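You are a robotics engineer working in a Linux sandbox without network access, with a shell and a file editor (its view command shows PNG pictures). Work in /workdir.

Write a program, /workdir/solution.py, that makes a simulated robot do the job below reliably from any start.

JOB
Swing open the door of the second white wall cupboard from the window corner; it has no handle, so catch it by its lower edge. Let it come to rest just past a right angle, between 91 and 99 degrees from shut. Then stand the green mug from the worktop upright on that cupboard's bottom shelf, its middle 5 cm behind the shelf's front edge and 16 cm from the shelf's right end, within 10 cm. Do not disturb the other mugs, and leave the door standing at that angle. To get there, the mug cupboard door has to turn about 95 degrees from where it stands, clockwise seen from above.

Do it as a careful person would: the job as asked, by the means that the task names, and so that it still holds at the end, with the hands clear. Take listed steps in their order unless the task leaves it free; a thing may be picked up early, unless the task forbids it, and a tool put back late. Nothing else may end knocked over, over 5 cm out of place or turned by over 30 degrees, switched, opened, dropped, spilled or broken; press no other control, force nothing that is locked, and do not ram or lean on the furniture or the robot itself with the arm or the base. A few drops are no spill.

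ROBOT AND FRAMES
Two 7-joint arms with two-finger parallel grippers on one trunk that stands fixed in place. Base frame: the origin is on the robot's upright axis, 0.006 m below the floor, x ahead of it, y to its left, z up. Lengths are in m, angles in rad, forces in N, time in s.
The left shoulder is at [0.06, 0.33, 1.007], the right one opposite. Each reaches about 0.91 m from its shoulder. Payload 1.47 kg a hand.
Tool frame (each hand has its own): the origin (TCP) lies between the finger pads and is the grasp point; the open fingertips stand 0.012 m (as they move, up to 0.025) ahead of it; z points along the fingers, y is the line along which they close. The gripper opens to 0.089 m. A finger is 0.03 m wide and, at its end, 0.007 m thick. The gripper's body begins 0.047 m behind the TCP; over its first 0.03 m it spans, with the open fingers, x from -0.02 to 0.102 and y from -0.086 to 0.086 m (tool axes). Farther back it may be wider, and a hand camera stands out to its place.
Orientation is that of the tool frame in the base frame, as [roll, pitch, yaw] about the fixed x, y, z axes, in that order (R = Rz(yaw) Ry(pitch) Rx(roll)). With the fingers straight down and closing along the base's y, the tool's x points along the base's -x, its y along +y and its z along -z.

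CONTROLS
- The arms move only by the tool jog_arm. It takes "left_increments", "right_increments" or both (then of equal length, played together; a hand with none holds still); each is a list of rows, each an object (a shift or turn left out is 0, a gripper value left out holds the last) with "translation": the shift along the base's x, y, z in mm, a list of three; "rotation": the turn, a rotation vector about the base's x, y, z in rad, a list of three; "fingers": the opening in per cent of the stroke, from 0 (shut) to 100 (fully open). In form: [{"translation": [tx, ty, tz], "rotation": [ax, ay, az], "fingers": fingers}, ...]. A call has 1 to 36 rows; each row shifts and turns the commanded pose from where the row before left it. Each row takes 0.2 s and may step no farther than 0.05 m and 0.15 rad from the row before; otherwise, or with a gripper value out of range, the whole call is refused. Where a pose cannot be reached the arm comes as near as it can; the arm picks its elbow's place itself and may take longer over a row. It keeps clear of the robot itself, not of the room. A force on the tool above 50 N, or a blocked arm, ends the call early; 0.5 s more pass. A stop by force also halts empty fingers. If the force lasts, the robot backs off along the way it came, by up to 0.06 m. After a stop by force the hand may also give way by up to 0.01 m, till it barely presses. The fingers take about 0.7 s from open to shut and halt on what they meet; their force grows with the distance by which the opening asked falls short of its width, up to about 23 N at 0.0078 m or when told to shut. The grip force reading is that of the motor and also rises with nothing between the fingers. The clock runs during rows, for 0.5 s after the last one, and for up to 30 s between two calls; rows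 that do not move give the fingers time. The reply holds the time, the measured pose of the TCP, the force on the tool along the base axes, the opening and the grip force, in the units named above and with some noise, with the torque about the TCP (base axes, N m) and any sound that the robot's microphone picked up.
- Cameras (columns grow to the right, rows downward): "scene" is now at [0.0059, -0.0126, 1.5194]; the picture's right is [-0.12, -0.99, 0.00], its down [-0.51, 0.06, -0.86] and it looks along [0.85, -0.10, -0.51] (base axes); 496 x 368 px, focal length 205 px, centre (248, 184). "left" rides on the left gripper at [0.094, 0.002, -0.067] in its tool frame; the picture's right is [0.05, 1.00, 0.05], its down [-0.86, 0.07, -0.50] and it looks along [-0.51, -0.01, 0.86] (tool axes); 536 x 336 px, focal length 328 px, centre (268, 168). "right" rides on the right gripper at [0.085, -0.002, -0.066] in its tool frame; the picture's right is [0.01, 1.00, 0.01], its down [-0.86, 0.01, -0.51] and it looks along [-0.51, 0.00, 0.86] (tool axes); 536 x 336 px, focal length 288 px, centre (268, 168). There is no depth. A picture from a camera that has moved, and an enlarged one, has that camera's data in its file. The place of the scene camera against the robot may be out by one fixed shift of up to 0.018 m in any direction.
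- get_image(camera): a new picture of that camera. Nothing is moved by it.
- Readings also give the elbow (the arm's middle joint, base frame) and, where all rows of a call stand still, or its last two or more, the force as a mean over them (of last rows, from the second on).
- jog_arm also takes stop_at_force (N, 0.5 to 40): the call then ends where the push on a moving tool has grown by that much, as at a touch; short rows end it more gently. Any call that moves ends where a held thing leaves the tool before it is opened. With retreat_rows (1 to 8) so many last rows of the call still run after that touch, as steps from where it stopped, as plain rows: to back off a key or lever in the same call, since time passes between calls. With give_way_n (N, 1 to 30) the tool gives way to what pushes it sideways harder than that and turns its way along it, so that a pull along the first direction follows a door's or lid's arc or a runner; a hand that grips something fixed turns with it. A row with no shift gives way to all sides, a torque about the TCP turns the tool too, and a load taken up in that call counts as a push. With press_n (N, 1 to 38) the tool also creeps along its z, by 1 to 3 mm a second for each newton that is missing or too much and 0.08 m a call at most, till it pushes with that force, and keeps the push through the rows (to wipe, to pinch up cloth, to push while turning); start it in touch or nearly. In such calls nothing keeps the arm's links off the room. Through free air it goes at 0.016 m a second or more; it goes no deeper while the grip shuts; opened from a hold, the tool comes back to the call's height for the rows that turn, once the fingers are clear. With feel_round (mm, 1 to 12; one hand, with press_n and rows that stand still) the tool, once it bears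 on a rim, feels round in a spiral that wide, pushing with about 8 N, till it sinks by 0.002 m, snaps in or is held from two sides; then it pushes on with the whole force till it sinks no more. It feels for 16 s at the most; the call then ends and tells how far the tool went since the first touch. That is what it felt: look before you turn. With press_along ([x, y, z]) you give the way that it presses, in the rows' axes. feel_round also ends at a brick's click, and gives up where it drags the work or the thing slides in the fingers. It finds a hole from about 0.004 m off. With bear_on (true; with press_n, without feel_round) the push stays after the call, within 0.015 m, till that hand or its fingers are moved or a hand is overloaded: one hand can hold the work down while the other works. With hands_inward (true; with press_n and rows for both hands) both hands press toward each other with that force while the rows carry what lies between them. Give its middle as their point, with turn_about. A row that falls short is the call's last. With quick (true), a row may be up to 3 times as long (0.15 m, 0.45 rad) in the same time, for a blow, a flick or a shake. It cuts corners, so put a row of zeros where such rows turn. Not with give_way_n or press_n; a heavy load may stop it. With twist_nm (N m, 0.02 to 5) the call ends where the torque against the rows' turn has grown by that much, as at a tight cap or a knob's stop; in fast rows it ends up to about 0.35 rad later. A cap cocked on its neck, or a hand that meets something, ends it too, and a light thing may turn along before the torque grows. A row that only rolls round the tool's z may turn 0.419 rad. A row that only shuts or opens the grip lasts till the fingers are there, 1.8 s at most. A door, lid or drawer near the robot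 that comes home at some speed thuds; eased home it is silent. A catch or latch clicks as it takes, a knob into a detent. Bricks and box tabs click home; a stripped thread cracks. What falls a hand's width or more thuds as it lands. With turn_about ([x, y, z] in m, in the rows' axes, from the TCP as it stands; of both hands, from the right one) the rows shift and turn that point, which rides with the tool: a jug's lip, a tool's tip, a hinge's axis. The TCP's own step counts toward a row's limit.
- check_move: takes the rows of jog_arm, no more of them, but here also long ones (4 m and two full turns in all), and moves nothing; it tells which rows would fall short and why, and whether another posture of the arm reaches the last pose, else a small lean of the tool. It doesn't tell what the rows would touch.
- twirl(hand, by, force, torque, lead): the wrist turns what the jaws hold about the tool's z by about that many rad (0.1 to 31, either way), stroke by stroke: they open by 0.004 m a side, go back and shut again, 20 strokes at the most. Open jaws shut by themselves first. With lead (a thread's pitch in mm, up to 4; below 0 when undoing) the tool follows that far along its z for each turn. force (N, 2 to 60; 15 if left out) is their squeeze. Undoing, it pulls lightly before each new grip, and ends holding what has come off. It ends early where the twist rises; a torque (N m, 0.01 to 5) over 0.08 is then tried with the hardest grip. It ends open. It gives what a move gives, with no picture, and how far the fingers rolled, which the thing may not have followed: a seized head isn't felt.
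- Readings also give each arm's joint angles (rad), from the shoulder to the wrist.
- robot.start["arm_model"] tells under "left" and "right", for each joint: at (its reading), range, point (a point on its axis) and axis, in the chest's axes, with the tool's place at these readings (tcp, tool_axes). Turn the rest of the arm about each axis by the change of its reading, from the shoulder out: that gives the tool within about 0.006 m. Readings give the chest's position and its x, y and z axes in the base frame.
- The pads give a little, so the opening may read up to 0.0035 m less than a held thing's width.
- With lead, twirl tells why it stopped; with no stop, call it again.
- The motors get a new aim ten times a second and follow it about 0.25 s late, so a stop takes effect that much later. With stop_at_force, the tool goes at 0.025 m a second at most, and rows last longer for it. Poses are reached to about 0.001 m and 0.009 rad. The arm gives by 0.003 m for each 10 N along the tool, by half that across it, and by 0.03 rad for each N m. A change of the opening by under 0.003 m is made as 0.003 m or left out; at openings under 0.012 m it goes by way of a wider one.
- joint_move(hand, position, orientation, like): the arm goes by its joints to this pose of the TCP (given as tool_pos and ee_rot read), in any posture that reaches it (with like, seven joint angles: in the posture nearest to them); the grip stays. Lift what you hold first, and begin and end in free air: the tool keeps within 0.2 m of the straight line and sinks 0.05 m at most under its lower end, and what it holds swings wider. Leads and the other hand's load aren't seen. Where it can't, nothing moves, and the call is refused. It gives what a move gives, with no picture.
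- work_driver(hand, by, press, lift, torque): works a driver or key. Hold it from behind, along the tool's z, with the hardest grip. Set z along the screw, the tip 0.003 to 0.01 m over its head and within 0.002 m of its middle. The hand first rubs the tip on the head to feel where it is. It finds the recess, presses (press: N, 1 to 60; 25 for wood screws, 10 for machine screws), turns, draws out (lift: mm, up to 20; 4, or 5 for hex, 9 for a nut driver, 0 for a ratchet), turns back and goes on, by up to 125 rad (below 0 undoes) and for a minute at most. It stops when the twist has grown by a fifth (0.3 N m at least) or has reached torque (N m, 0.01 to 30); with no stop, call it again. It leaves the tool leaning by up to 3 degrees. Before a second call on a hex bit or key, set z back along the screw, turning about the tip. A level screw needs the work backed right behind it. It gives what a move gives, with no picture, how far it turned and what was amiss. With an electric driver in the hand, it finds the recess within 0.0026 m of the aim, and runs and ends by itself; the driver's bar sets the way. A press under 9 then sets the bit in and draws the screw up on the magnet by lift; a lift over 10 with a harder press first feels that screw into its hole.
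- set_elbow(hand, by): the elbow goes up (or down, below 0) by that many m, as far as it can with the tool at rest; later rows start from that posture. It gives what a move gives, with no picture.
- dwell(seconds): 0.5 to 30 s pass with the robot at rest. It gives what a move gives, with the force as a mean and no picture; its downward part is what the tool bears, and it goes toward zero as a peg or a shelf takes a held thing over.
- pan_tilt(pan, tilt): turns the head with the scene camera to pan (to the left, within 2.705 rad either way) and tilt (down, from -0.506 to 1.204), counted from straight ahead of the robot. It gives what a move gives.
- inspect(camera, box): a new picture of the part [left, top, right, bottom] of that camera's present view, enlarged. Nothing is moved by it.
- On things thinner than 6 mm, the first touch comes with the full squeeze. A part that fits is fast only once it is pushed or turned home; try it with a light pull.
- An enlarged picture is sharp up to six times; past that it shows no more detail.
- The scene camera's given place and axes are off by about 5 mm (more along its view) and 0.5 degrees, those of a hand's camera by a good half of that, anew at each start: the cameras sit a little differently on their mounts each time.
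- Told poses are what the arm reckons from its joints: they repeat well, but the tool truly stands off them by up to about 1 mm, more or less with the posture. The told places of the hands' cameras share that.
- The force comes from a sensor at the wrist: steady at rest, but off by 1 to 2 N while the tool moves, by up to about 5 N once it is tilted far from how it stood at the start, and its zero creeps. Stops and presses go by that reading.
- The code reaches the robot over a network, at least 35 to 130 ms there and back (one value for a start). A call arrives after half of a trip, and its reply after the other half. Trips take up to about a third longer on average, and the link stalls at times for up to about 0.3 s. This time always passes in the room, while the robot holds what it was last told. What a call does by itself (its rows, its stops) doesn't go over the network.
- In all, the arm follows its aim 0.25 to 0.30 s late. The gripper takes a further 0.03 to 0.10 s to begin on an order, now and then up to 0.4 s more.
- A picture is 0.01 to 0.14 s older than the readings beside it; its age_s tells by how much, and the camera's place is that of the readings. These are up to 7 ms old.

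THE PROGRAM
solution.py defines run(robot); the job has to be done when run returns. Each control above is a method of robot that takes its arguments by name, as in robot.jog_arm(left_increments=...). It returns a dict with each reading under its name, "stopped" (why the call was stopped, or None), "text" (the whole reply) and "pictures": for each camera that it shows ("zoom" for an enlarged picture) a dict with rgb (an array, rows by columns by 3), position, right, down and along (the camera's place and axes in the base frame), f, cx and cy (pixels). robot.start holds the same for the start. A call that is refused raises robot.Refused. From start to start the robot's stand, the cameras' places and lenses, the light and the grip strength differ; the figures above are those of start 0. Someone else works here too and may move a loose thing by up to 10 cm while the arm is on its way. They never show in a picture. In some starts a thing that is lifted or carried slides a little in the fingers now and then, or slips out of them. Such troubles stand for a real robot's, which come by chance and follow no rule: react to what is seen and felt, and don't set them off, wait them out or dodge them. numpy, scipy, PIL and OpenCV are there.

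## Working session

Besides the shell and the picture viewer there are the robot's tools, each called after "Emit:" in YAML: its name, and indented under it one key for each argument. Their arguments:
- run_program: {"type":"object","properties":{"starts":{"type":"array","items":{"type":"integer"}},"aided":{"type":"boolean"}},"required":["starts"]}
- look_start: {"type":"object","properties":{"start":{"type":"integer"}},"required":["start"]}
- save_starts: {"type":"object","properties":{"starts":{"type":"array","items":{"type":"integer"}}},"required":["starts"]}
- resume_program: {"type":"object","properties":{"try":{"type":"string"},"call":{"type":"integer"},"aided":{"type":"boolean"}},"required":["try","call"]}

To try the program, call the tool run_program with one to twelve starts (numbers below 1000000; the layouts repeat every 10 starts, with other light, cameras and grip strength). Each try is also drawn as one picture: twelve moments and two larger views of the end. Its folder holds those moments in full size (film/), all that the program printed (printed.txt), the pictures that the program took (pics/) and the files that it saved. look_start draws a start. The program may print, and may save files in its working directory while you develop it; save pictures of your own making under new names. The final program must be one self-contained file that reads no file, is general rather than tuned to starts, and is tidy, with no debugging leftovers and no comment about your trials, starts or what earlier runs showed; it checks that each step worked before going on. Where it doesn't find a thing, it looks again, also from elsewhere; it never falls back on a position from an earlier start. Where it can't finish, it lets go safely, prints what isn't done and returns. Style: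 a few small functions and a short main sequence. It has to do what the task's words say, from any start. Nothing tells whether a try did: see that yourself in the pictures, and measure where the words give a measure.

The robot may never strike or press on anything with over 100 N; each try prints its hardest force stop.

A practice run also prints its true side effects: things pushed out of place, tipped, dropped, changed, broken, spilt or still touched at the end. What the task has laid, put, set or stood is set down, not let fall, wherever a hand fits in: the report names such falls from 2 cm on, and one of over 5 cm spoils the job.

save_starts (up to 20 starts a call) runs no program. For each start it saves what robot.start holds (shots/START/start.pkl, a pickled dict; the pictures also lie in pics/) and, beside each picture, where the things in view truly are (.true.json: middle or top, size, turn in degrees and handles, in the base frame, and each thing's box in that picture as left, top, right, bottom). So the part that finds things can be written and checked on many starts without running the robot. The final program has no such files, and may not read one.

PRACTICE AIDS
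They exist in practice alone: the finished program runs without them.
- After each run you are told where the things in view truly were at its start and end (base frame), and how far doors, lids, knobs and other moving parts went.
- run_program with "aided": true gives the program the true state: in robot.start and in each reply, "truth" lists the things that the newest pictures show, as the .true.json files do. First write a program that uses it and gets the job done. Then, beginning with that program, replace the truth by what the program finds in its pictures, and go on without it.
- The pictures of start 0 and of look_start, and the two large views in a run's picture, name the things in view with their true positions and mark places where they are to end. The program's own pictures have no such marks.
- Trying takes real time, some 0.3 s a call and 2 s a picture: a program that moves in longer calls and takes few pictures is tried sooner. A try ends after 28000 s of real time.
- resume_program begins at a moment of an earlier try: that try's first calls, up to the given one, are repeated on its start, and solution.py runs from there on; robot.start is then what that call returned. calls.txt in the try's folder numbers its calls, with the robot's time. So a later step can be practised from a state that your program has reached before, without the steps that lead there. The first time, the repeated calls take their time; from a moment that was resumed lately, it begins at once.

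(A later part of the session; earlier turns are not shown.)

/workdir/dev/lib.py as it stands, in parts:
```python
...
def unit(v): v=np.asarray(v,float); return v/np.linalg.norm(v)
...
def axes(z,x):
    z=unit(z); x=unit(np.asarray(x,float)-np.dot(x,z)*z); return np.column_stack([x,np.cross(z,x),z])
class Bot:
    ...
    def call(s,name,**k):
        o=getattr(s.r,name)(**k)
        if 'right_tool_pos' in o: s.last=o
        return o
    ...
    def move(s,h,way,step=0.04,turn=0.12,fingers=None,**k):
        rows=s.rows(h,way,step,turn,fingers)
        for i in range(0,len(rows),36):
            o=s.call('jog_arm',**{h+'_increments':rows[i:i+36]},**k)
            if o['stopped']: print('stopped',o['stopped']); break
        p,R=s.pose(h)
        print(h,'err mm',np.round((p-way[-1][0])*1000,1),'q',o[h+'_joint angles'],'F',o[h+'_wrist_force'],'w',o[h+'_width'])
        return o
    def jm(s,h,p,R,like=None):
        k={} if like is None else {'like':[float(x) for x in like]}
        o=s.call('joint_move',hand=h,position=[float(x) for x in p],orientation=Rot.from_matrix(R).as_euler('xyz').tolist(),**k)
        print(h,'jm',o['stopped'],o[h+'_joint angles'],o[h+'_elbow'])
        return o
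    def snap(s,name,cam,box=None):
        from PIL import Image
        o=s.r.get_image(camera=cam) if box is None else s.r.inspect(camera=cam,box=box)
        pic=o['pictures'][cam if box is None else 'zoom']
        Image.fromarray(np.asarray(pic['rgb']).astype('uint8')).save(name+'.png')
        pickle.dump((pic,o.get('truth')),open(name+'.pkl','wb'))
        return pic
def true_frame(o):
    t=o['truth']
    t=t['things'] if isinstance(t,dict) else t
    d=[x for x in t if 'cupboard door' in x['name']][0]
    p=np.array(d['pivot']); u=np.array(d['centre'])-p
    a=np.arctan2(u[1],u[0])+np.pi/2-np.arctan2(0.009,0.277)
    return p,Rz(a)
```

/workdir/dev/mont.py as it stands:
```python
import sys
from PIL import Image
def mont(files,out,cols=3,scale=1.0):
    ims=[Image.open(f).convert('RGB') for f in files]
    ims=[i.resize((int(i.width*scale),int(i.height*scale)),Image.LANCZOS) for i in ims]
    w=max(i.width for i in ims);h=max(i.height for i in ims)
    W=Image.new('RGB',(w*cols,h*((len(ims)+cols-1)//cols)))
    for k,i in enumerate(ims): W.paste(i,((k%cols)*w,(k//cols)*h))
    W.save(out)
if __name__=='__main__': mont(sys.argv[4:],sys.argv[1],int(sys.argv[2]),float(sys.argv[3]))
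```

View /tmp/m.png

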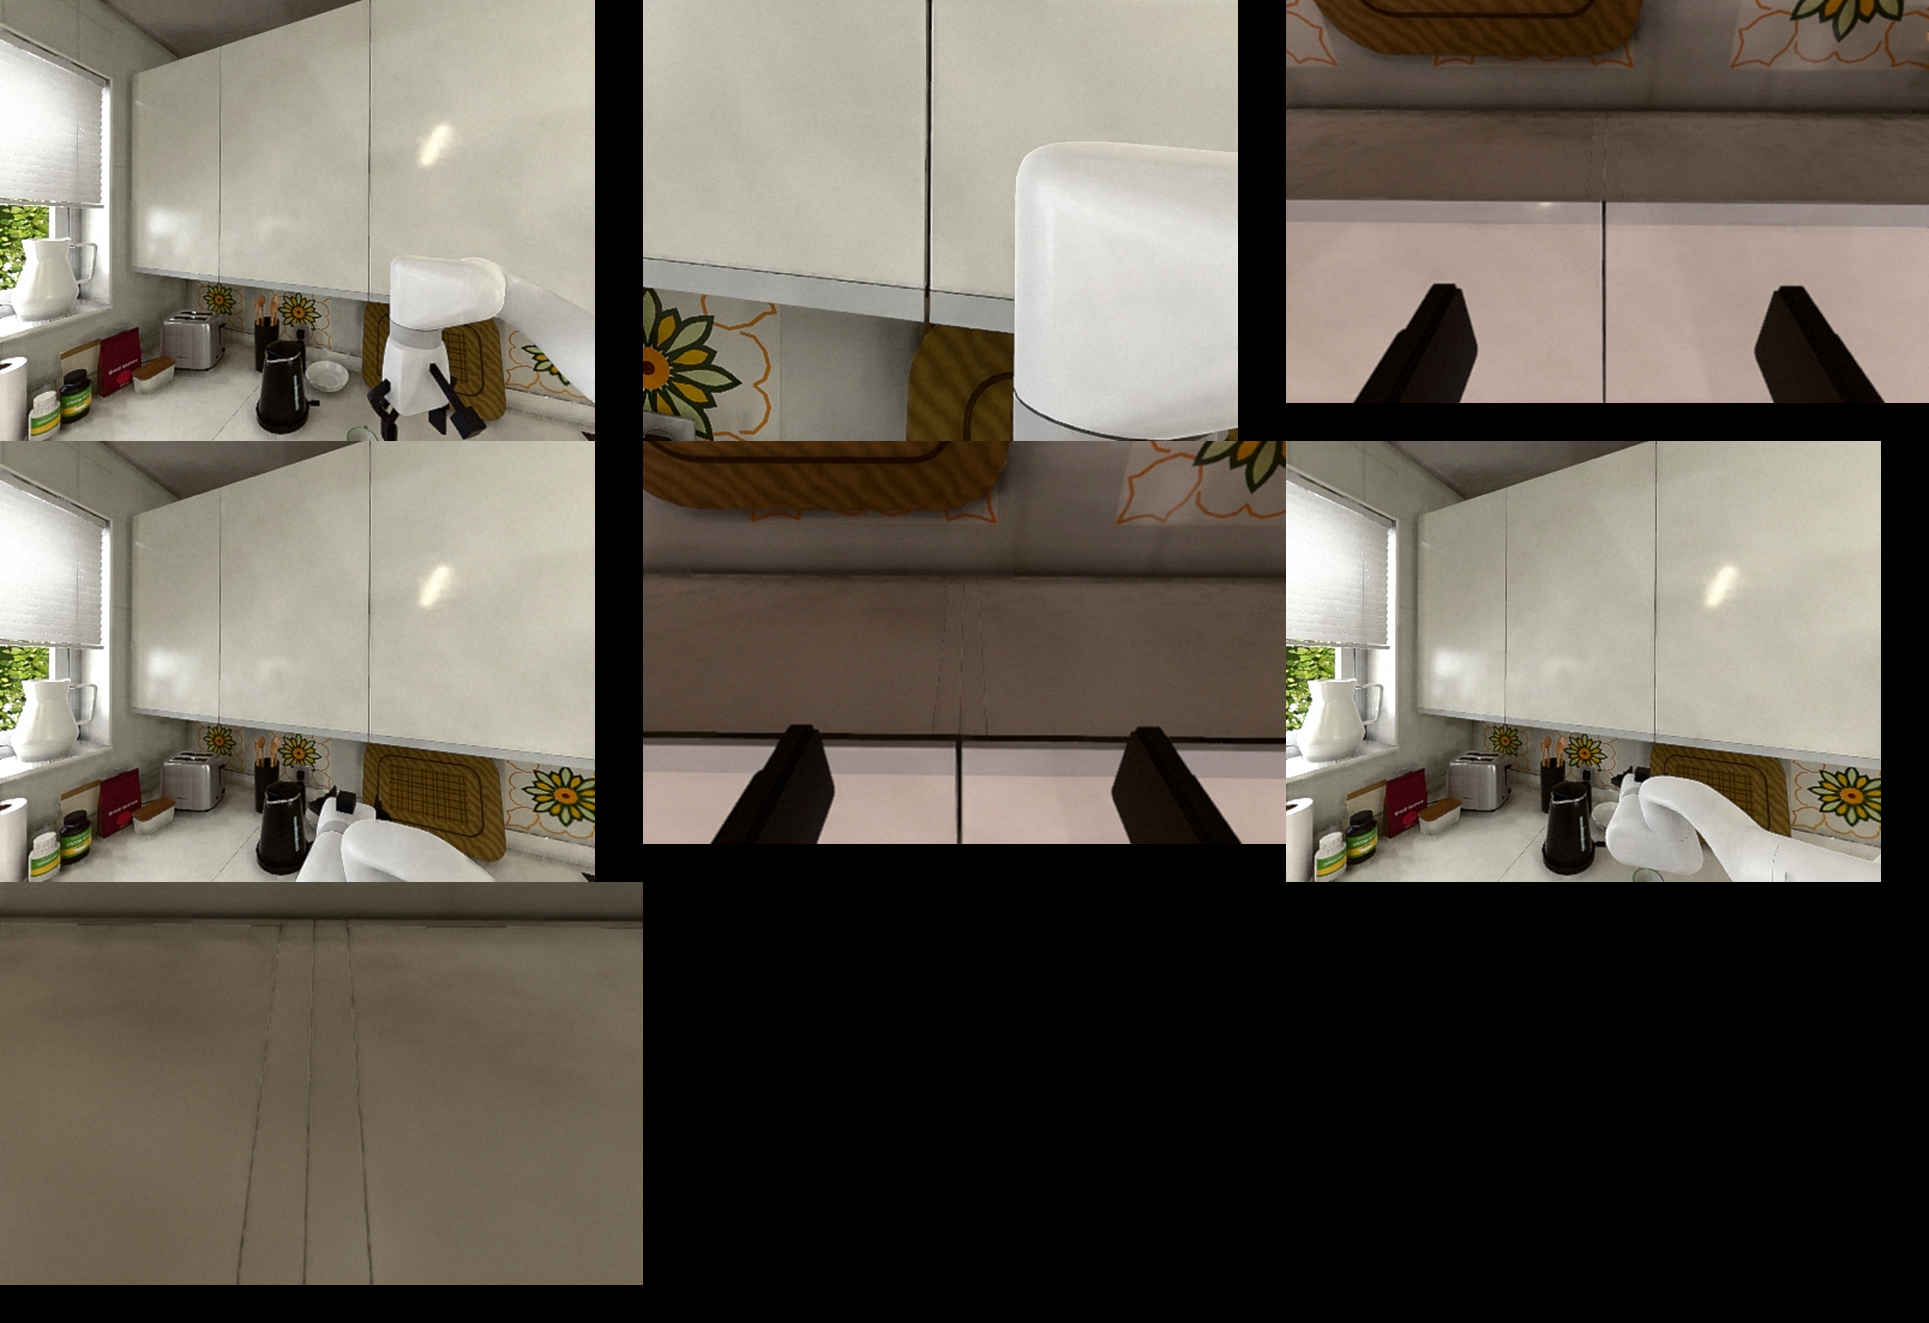

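View /workdir/runs/003_start0/film.png

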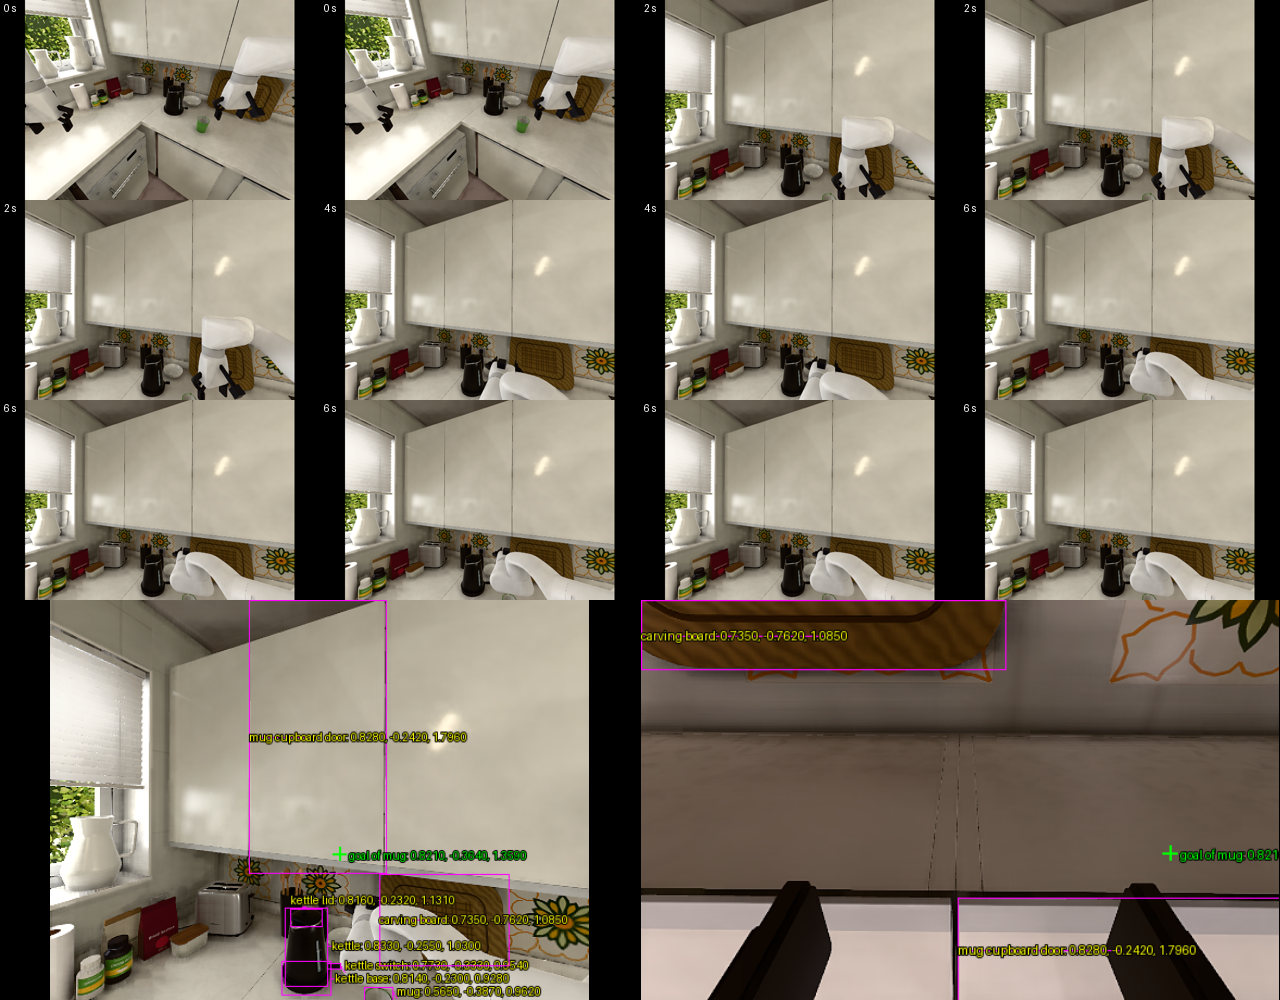

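```bash
cd /workdir && cat > dev/kin.py <<'E'
import numpy as np, pickle, json
from scipy.spatial.transform import Rotation as Rot
def rv(a,t):
    K=np.array([[0,-a[2],a[1]],[a[2],0,-a[0]],[-a[1],a[0],0]])
    return np.eye(3)+np.sin(t)*K+(1-np.cos(t))*K@K
class Arm:
    def __init__(s,start,h):
        m=start['arm_model'][h]; c=np.array(start['chest position'])
        s.at=np.array(m['at']); s.pt=np.array(m['point'])+c; s.ax=np.array(m['axis']); s.ax/=np.linalg.norm(s.ax,axis=1)[:,None]
        s.tcp=np.array(m['tcp'])+c; s.R=np.array(m['tool_axes']).T; s.lim=np.array(m['range'])
    def fk(s,q):
        R=np.eye(3); t=np.zeros(3); P=[];A=[];T=[]
        for i in range(7):
            P.append(R@s.pt[i]+t); A.append(R@s.ax[i])
            Q=rv(s.ax[i],q[i]-s.at[i]); t=t+R@(s.pt[i]-Q@s.pt[i]); R=R@Q; T.append((R,t))
        return R@s.tcp+t,R@s.R,np.array(P),np.array(A),T
    def ik(s,p,S,q,it=100,margin=0.03):
        q=np.array(q,float)
        for k in range(it):
            x,R,P,A,_=s.fk(q)
            e=np.r_[p-x,0.3*Rot.from_matrix(S@R.T).as_rotvec()]
            if np.linalg.norm(e)<2e-4: return q,True
            J=np.vstack([np.cross(A,x-P).T,0.3*A.T])
            dq=J.T@np.linalg.solve(J@J.T+1e-4*np.eye(6),e)
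            dq*=min(1,0.3/np.abs(dq).max())
            q=np.clip(q+dq,s.lim[:,0]+margin,s.lim[:,1]-margin)
        return q,False
def frame(i):
    t=json.load(open(f'/workdir/shots/{i}/pics/000_scene.true.json'))['things']
    d=[x for x in t if 'cupboard door' in x['name']][0]
    p=np.array(d['pivot']); u=np.array(d['centre'])-p
    a=np.arctan2(u[1],u[0])+np.pi/2-np.arctan2(0.009,0.277)
    return p,Rot.from_rotvec([0,0,a]).as_matrix(),pickle.load(open(f'/workdir/shots/{i}/start.pkl','rb'))
E
cat > /tmp/t.py <<'E'
import sys; sys.path.insert(0,'dev')
from kin import *; from lib import *
np.set_printoptions(precision=3,suppress=True,linewidth=150)
O,F,st=frame(0)
a=Arm(st,'right')
x,R,P,A,_=a.fk([0.34, -0.382, -0.159, 2.206, -1.826, 0.93, -1.25]); print(x,R,P)
for h in('right','left'):
    x,R,P,A,_=Arm(st,h).fk(np.zeros(7)); print(h,x,R,P,A,sep='\n')
p=pickle.load(open('runs/003_start0/c_right.pkl','rb'))[0]
print(F.T@(p['position']-O))
def ray(p,u,v): return F.T@(p['along']+p['right']*(u-p['cx'])/p['f']+p['down']*(v-p['cy'])/p['f'])
im=p['rgb'].astype(float)
for v in range(100,300): 
    if v>235 or 105<v<120: print(v,im[v,180:200].mean(0).round(), ray(p,190,v)[2]/ray(p,190,v)[0])
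E
python3 /tmp/t.py
```

```text
[ 0.585 -0.394  1.261] [[-0.002  0.642  0.767]
 [ 0.002  0.767 -0.642]
 [-1.    -0.    -0.003]] [[ 0.06  -0.33   1.007]
 [ 0.06  -0.33   1.007]
 [-0.043 -0.367  1.279]
 [ 0.005 -0.358  1.298]
 [ 0.349 -0.29   1.286]
 [ 0.349 -0.29   1.286]
 [ 0.47  -0.297  1.262]]
right
[-0.041 -0.33   1.889]
[[-1.  0.  0.]
 [-0. -1.  0.]
 [ 0.  0.  1.]]
[[ 0.06  -0.33   1.007]
 [ 0.06  -0.33   1.007]
 [ 0.06  -0.33   1.3  ]
 [ 0.112 -0.33   1.3  ]
 [ 0.035 -0.33   1.642]
 [ 0.035 -0.33   1.642]
 [-0.041 -0.33   1.739]]
[[ 0.  0.  1.]
 [ 0.  1.  0.]
 [ 0. -0.  1.]
 [-0.  1.  0.]
 [ 0. -0.  1.]
 [-0.  1. -0.]
 [ 0.  0.  1.]]
left
[-0.041  0.33   1.889]
[[-1. -0. -0.]
 [ 0. -1. -0.]
 [-0. -0.  1.]]
[[ 0.06   0.33   1.007]
 [ 0.06   0.33   1.007]
 [ 0.06   0.33   1.3  ]
 [ 0.112  0.33   1.3  ]
 [ 0.035  0.33   1.642]
 [ 0.035  0.33   1.642]
 [-0.041  0.33   1.739]]
[[ 0.  0. -1.]
 [ 0.  1.  0.]
 [ 0. -0. -1.]
 [ 0.  1. -0.]
 [ 0. -0. -1.]
 [ 0.  1. -0.]
 [ 0.  0. -1.]]
[-0.147 -0.551 -0.163]
106 [50. 40. 32.] 0.3277308410302935
107 [45. 36. 28.] 0.33141998690549884
108 [41. 31. 24.] 0.3351224527946038
109 [39. 30. 23.] 0.3388383109678534
110 [37. 27. 19.] 0.3425676342192608
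111 [42. 32. 23.] 0.3463104958713612
112 [51. 40. 30.] 0.3500669697800171
113 [58. 46. 35.] 0.353837130339276
114 [59. 46. 36.] 0.3576210524862821
115 [60. 47. 35.] 0.36141881170624074
116 [61. 48. 36.] 0.36523048403743813
117 [66. 52. 40.] 0.36905614607631654
118 [71. 56. 44.] 0.3728958749826042
119 [75. 60. 47.] 0.3767497484845041
236 [86. 70. 58.] 0.9525729434024014
237 [86. 70. 58.] 0.9588612078769078
238 [86. 70. 58.] 0.9651791392079423
239 [86. 70. 58.] 0.971526947835941
240 [84. 68. 56.] 0.977904846196389
241 [82. 67. 55.] 0.9843130487435204
242 [82. 68. 56.] 0.9907517719743529
243 [74. 62. 51.] 0.9972212344530719
244 [42. 32. 23.] 1.003721656835759
245 [18. 10.  2.] 1.010253261895481
246 [19. 10.  2.] 1.0168162745477387
247 [19. 11.  3.] 1.0234109218762835
248 [22. 13.  5.] 1.0300374331593092
249 [43. 33. 25.] 1.0366960398960237
250 [65. 54. 46.] 1.043386975833608
251 [70. 59. 52.] 1.0501104769945686
252 [70. 58. 51.] 1.056866781704491
253 [69. 58. 51.] 1.0636561306201988
254 [78. 67. 61.] 1.0704787667583295
255 [118. 106. 101.] 1.0773349355243291
256 [156. 143. 139.] 1.084224884741876
257 [162. 148. 143.] 1.0911488646827425
258 [159. 144. 140.] 1.0981071280970978
259 [157. 142. 138.] 1.105099930244263
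260 [157. 142. 136.] 1.1121275289239256
261 [156. 141. 136.] 1.1191901845078205
262 [156. 141. 136.] 1.1262881599718868
263 [155. 141. 135.] 1.1334217209289084
264 [155. 141. 135.] 1.1405911356616456
265 [155. 140. 135.] 1.1477966751564685
266 [156. 141. 136.] 1.1550386131375006
267 [156. 141. 136.] 1.1623172261012797
268 [157. 142. 136.] 1.169632793351949
269 [156. 142. 137.] 1.1769855970369811
270 [157. 142. 137.] 1.184375922183455
271 [156. 142. 136.] 1.1918040567348853
272 [157. 142. 137.] 1.1992702915886193
273 [157. 142. 137.] 1.206774920633812
274 [158. 143. 138.] 1.2143182407899877
275 [158. 143. 137.] 1.221900552046199
276 [158. 142. 136.] 1.2295221575007955
277 [163. 146. 140.] 1.2371833634018128
278 [178. 160. 152.] 1.244884479187991
279 [183. 164. 154.] 1.2526258175304383
280 [182. 163. 152.] 1.2604076943749456
281 [182. 162. 151.] 1.268230428984972
282 [183. 162. 152.] 1.2760943439853054
283 [182. 163. 152.] 1.2839997654064175
284 [183. 163. 152.] 1.2919470227295196
285 [183. 164. 152.] 1.299936448932338
286 [184. 164. 153.] 1.3079683805356208
287 [185. 164. 153.] 1.316043157650386
288 [185. 165. 154.] 1.3241611240259306
289 [186. 165. 155.] 1.3323226270986093
290 [186. 166. 155.] 1.3405280180414034
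291 [187. 167. 155.] 1.3487776518142884
292 [187. 166. 154.] 1.3570718872154213
293 [186. 165. 154.] 1.3654110869331582
294 [186. 165. 154.] 1.3737956175989199
295 [186. 166. 155.] 1.3822258498409254
296 [187. 167. 155.] 1.3907021583388035
297 [188. 167. 156.] 1.399224921879101
298 [188. 167. 156.] 1.4077945234117109
299 [188. 168. 157.] 1.4164113501072275
```

```bash
cd /workdir && cat > dev/e2.py <<'E'
def run(robot):
    b=Bot(robot)
    O,F=true_frame(robot.start)
    W=lambda *p:O+F@np.array(p)
    D=lambda *p:F@np.array(p,float)
    b.call('pan_tilt',pan=-0.5,tilt=0.3)
    R=axes(D(1,0,0.0),D(0,0,-1))
    b.jm('right',W(-0.2,-0.55,-0.08),R)
    R=axes(D(1,0,0.7),D(0,0,-1))
    b.move('right',[(W(-0.1,-0.6,-0.06),R),(W(0.02,-0.6,-0.04),R)])
    b.snap('a_right','right'); b.snap('a_scene','scene')
    R=axes(D(0.3,1,0.6),D(0,0,-1))
    b.move('right',[(W(0.05,-0.6,-0.05),R)])
    b.snap('b_right','right'); b.snap('b_scene','scene')
    b.snap('b_zoom','right',[170,100,370,230])
    R=axes(D(0.0,1,0.6),D(0,0,-1))
    b.move('right',[(W(0.10,-0.6,-0.04),R)])
    b.snap('c_right','right'); b.snap('c_scene','scene')
E
cat dev/lib.py dev/e2.py > solution.py
```

```text
(no output)
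```

Emit:
run_program:
  starts: [0]
  aided: true

```text
start 0: the program ran to its end; ended at 13 s after 12 calls; force stops 0; side effects: none; picture: runs/004_start0/film.png
truly, at the start (base frame, m): mug cupboard door middle [0.828, -0.242, 1.796], turned to 0.0 degrees (shut 0.0, open 100.0); mug middle [0.565, -0.387, 0.962], turned -40.0 degrees
truly, at the end (base frame, m): mug cupboard door middle [0.828, -0.242, 1.796], turned to 0.0 degrees (shut 0.0, open 100.0); mug middle [0.565, -0.387, 0.962], turned -40.0 degrees; carving board middle [0.735, -0.762, 1.085], turned -130.0 degrees; kettle lid middle [0.816, -0.232, 1.131], turned to -0.0 degrees (shut 0.0, open 82.0); kettle switch middle [0.773, -0.333, 0.954], turned to 0.0 degrees (shut 0.0, open 14.0); spoon rest middle [0.908, -0.438, 0.937], turned -40.0 degrees; kettle middle [0.833, -0.255, 1.03], turned -52.0 degrees
truly, parts that move: mug cupboard door turns from 0 (shut) to 100 (open) degrees: 0 at the start, 0 to 0 on the way, 0 at the end; kettle lid turns from 0 (shut) to 82 (open) degrees: -0 at the start, -0 to -0 on the way, -0 at the end; kettle switch turns from 0 (shut) to 14 (open) degrees: 0 at the start, 0 to 0 on the way, 0 at the end
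right jm None [0.436, -0.607, 0.063, 2.396, -1.623, 1.19, -1.335] [-0.0541, -0.3788, 1.278]
right err mm [ 0.2 -1.1  0.2] q [0.096, -0.099, -0.209, 2.154, -2.656, 1.232, -0.55] F [-0.1, 0.4, 0.1] w 0.089
right err mm [0.1 2.2 0.2] q [-2.618, -1.271, 1.388, 1.925, -2.899, 1.925, 1.855] F [0.0, -0.2, 0.9] w 0.089
right err mm [-0.1  0.1  0.7] q [-3.037, -1.346, 1.459, 1.368, -2.656, 1.983, 2.042] F [0.2, 0.0, 0.6] w 0.089
```

```bash
cd /workdir/runs/004_start0; python3 ../../dev/mont.py /tmp/m.png 3 1.2 $(find . -name '[abc]_*.png' | sort)
```

```text
(no output)
```

View /tmp/m.png

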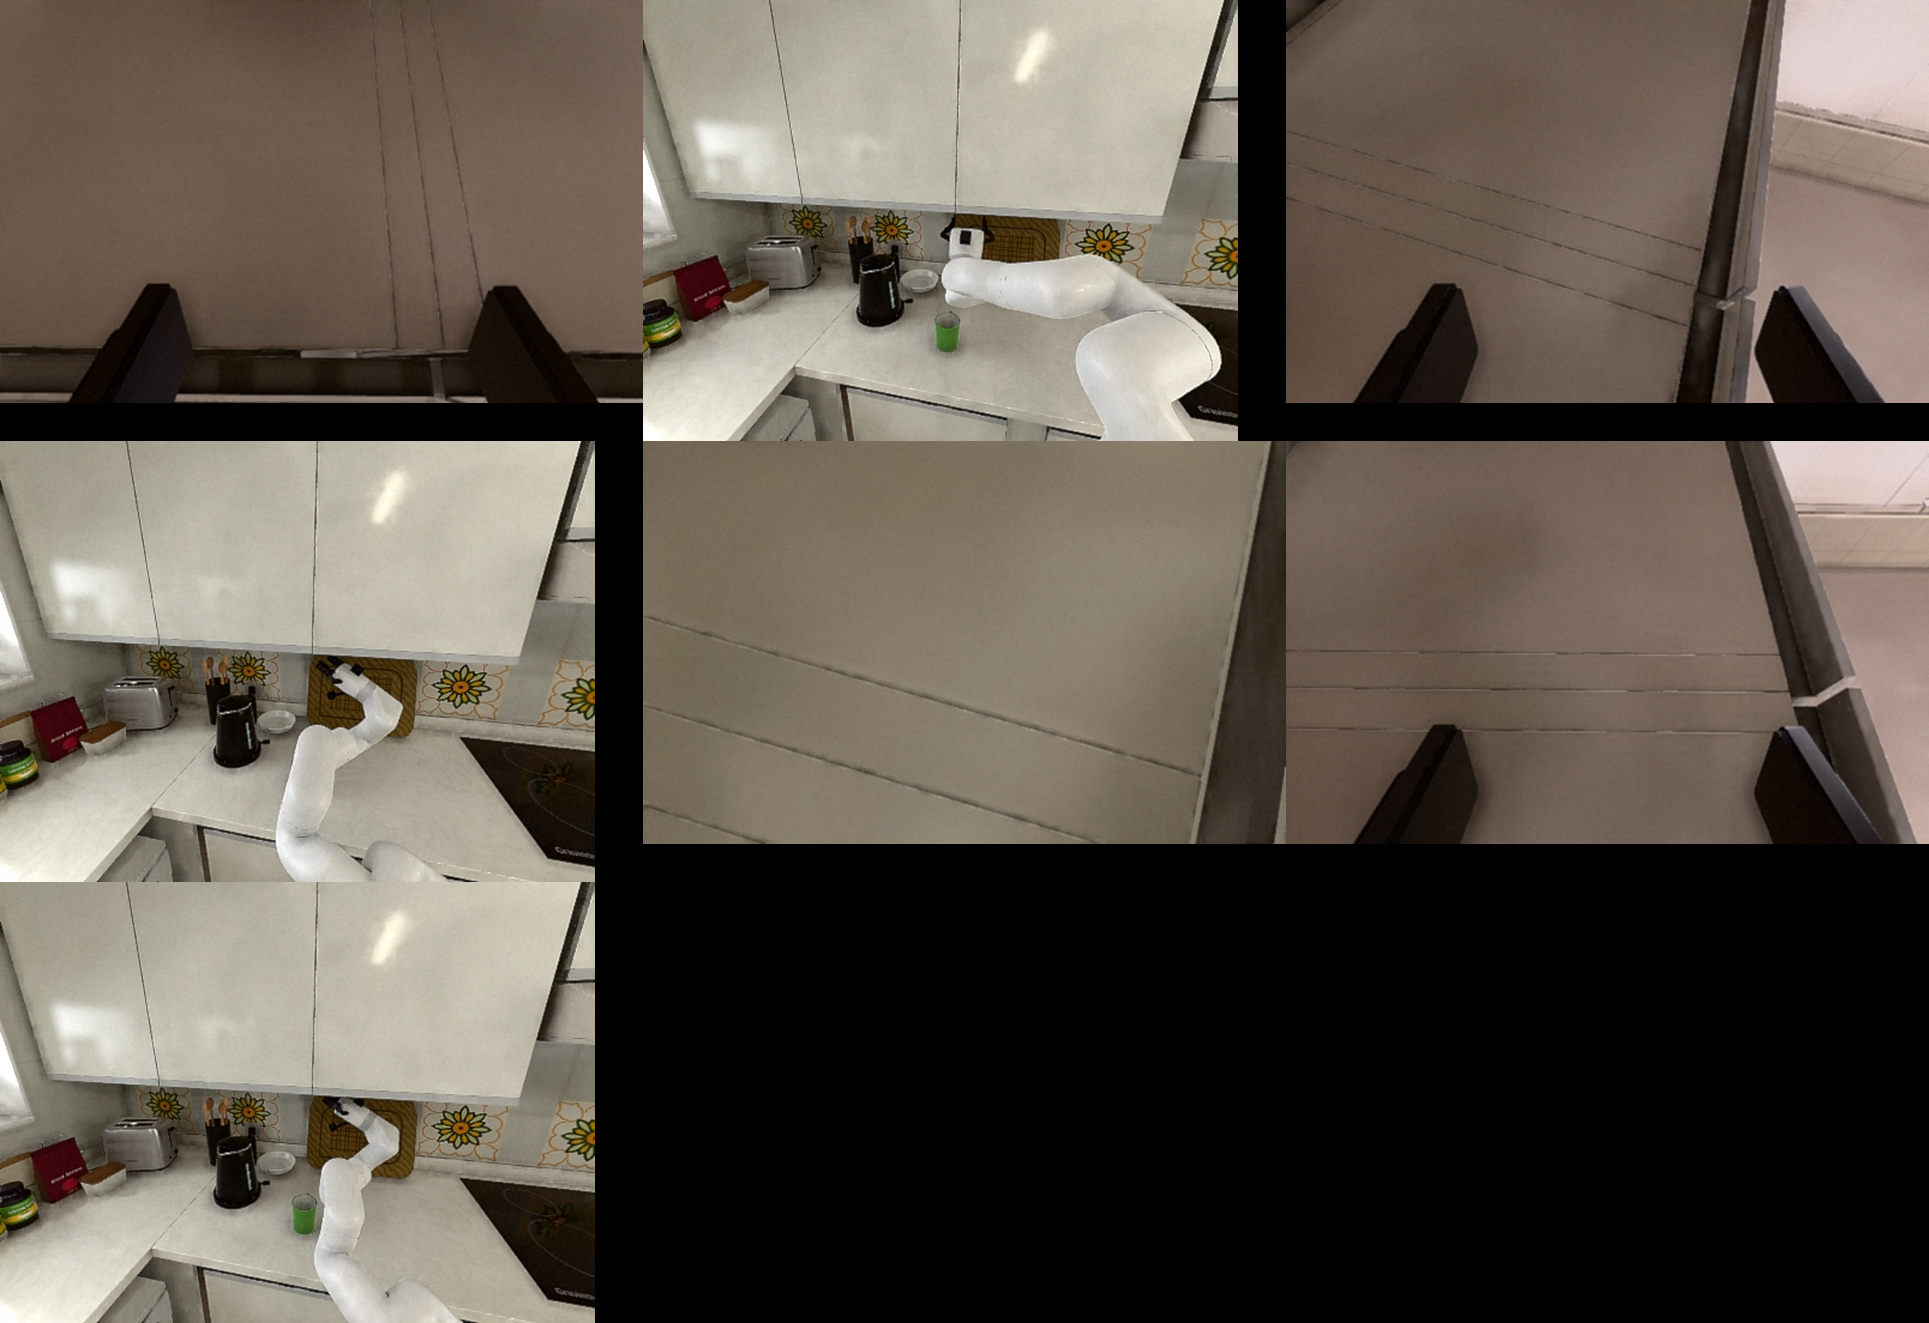

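```bash
cd /workdir; python3 -c "
from PIL import Image, ImageOps
a=Image.open('runs/004_start0/b_right.png').crop((310,170,430,336)).resize((720,996),Image.BICUBIC)
b=Image.open('runs/004_start0/c_right.png').crop((390,130,510,296)).resize((720,996),Image.BICUBIC)
W=Image.new('RGB',(1440,996));W.paste(a,(0,0));W.paste(b,(720,0));W=W.point(lambda v:int(255*(v/255)**0.65));W.save('/tmp/m.png')"
```

```text
(no output)
```

View /tmp/m.png

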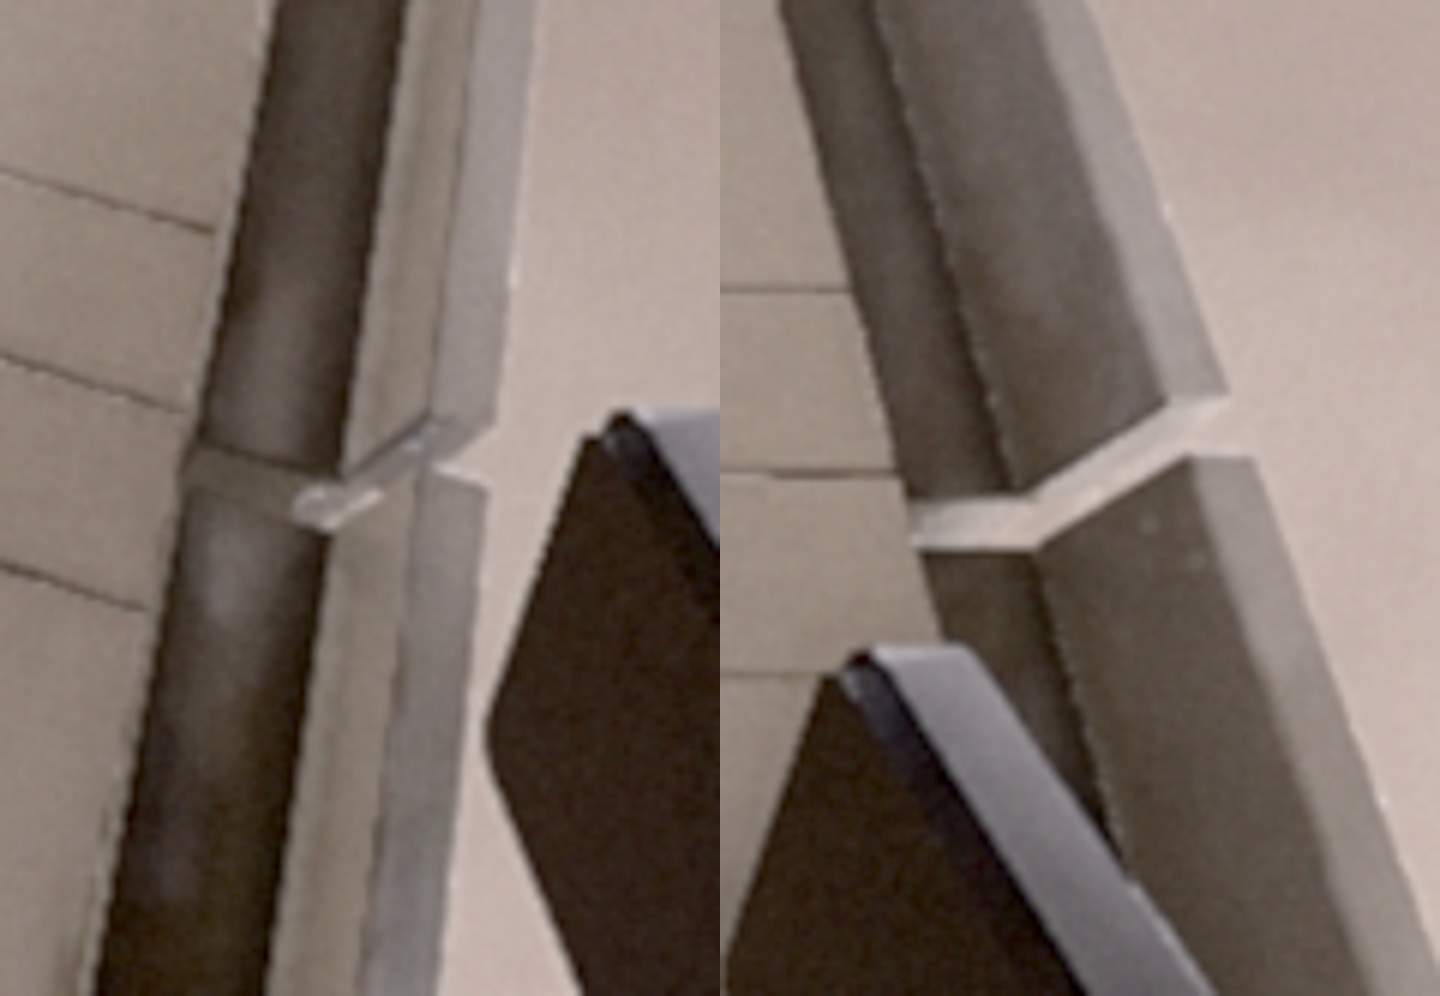

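```bash
cd /workdir; cat > /tmp/t.py <<'E'
import sys; sys.path.insert(0,'dev')
from kin import *; from lib import *
np.set_printoptions(precision=4,suppress=True,linewidth=150)
O,F,st=frame(0)
L=lambda n:pickle.load(open(n+'.pkl','rb'))[0]
def ray(p,u,v): return F.T@(p['position']-O),unit(F.T@(p['along']+p['right']*(u-p['cx'])/p['f']+p['down']*(v-p['cy'])/p['f']))
def tri(rs):
    A=sum(np.eye(3)-np.outer(d,d) for o,d in rs); b=sum((np.eye(3)-np.outer(d,d))@o for o,d in rs); x=np.linalg.solve(A,b)
    return x,[round(np.linalg.norm(np.cross(x-o,d)),4) for o,d in rs]
b=L('runs/004_start0/b_right');c=L('runs/004_start0/c_right');a=L('runs/004_start0/a_right');c0=L('runs/003_start0/c_right');b0=L('runs/003_start0/b_right')
for n,p,q,ex in [('lip front',(488,490),(1255,460),[ray(c0,262,255)]),('lip back',(420,468),(1190,457),[]),('inner top',(328,540),(1035,550),[]),('carcass',(180,412),(900,473),[ray(a,369,290)])]:
    print(n,tri([ray(b,p[0]/6+310,p[1]/6+170),ray(c,(q[0]-720)/6+390,q[1]/6+130)]+ex))
for p,vs in ((c0,[244.3,249.5,255.3,277.8]),(b0,[167,187])):
    for v in vs:
        o,d=ray(p,265,v); print(v,o,[(o+d*(x-o[0])/d[0])[2].round(4) for x in (-0.005,0,0.005,0.02,0.03)])
E
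python3 /tmp/t.py
```

```text
lip front (array([-0.0047, -0.5599, -0.0089]), [np.float64(0.0021), np.float64(0.0027), np.float64(0.0047)])
lip back (array([ 0.002 , -0.5632, -0.0118]), [np.float64(0.0002), np.float64(0.0002)])
inner top (array([ 0.0026, -0.564 ,  0.0114]), [np.float64(0.0002), np.float64(0.0002)])
carcass (array([ 0.019 , -0.5577,  0.0019]), [np.float64(0.0019), np.float64(0.002), np.float64(0.0037)])
244.3 [-0.1467 -0.5513 -0.1632] [np.float64(-0.0214), np.float64(-0.0164), np.float64(-0.0114), np.float64(0.0037), np.float64(0.0137)]
249.5 [-0.1467 -0.5513 -0.1632] [np.float64(-0.0165), np.float64(-0.0113), np.float64(-0.0062), np.float64(0.0094), np.float64(0.0197)]
255.3 [-0.1467 -0.5513 -0.1632] [np.float64(-0.011), np.float64(-0.0056), np.float64(-0.0002), np.float64(0.0159), np.float64(0.0267)]
277.8 [-0.1467 -0.5513 -0.1632] [np.float64(0.0122), np.float64(0.0184), np.float64(0.0246), np.float64(0.0431), np.float64(0.0555)]
167 [-0.2672 -0.551  -0.164 ] [np.float64(-0.0124), np.float64(-0.0095), np.float64(-0.0067), np.float64(0.002), np.float64(0.0078)]
187 [-0.2672 -0.551  -0.164 ] [np.float64(0.0129), np.float64(0.0163), np.float64(0.0196), np.float64(0.0298), np.float64(0.0365)]
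```

```bash
cd /workdir && cat > dev/bk.py <<'E'
import numpy as np
from scipy.spatial.transform import Rotation as Rot
class BArm:
    def __init__(s,start,h):
        m=start['arm_model'][h]
        s.at=np.array(m['at']); s.pt=np.vstack([m['point'],m['tcp']])+start['chest position']
        s.ax=np.array(m['axis']); s.ax/=np.linalg.norm(s.ax,axis=1)[:,None]
        s.R=Rot.from_matrix(np.array(m['tool_axes']).T).as_matrix(); s.lo,s.hi=np.array(m['range']).T
    def fk(s,Q):
        Q=np.atleast_2d(Q); T=np.tile(np.eye(3),(len(Q),1,1)); P=[np.tile(s.pt[0],(len(Q),1))]; A=[]
        for i in range(7):
            A.append(T@s.ax[i]); T=T@Rot.from_rotvec(np.outer(Q[:,i]-s.at[i],s.ax[i])).as_matrix()
            P.append(P[-1]+T@(s.pt[i+1]-s.pt[i]))
        return np.stack(P,1),np.stack(A,1),T@s.R
    def ik(s,Q,p,S,it=8):
        Q=np.array(np.atleast_2d(Q),float)
        for k in range(it+1):
            P,A,R=s.fk(Q)
            e=np.hstack([p-P[:,7],0.3*Rot.from_matrix(S@R.transpose(0,2,1),).as_rotvec()])
            if k==it: break
            J=np.concatenate([np.cross(A,P[:,7:]-P[:,:7]),0.3*A],2)
            d=(J@np.linalg.solve(J.transpose(0,2,1)@J+2e-4*np.eye(6),e[...,None]))[...,0]
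            Q=np.clip(Q+d/np.maximum(1,np.abs(d).max(1,keepdims=True)/0.5),s.lo,s.hi)
        return Q,np.linalg.norm(e,axis=1)
E
cat > /tmp/t.py <<'E'
import sys; sys.path.insert(0,'dev')
from kin import frame; from bk import *; import pickle, cv2
def draw(pic,a,q):
    im=cv2.resize(np.ascontiguousarray(pic['rgb'][...,::-1]),None,fx=2,fy=2,interpolation=cv2.INTER_CUBIC)
    P,A,R=a.fk(q);P=P[0];R=R[0];A=A[0]
    knee=P[4]-A[4]*np.dot(P[4]-P[3],A[4])
    S=[(P[1],.08),(P[2],.06),(P[3],.07),(knee*0.6+P[4]*0.4,.05),(P[4],.06),(P[6],.045),(P[7]+R@[0.085,0,-0.066],.03),(P[7]+R@[0.0,0,-0.09],.05),(P[7],.01),(P[6]-0.097*R[:,2],0.05)]
    for c,r in S:
        d=c-pic['position'];z=d@pic['along']
        if z>0.05: cv2.circle(im,(int(2*(pic['cx']+pic['f']*(d@pic['right'])/z)),int(2*(pic['cy']+pic['f']*(d@pic['down'])/z))),int(2*pic['f']*r/z),(0,0,255),1)
    return im
O,F,st=frame(0);a=BArm(st,'right')
L=lambda n:pickle.load(open(n+'.pkl','rb'))[0]
st1=frame(4)[2]
ims=[draw(st1['pictures']['scene'],a,st1['right_joint angles']),draw(L('runs/004_start0/a_scene'),a,[0.096, -0.099, -0.209, 2.154, -2.656, 1.232, -0.55]),draw(L('runs/004_start0/b_scene'),a,[-2.618, -1.271, 1.388, 1.925, -2.899, 1.925, 1.855]),draw(L('runs/003_start0/c_scene'),a,[0.34, -0.382, -0.159, 2.206, -1.826, 0.93, -1.25])]
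cv2.imwrite('/tmp/m.png',np.vstack([np.hstack(ims[:2]),np.hstack(ims[2:])]))
# worktop edges
p=L('runs/004_start0/a_scene')
def hit(p,u,v,z):
    o=F.T@(p['position']-O);d=F.T@(p['along']+p['right']*(u-p['cx'])/p['f']+p['down']*(v-p['cy'])/p['f']);return (o+d*(z-o[2])/d[2]).round(3)
for u,v in((797-643,367),(1080-643,418),(735-643,440)): print(hit(p,u/1.2,v/1.2,-0.425))
E
python3 /tmp/t.py
```

```text
[-0.275 -0.136 -0.425]
[-0.263 -0.91  -0.425]
[-0.467 -0.141 -0.425]
```

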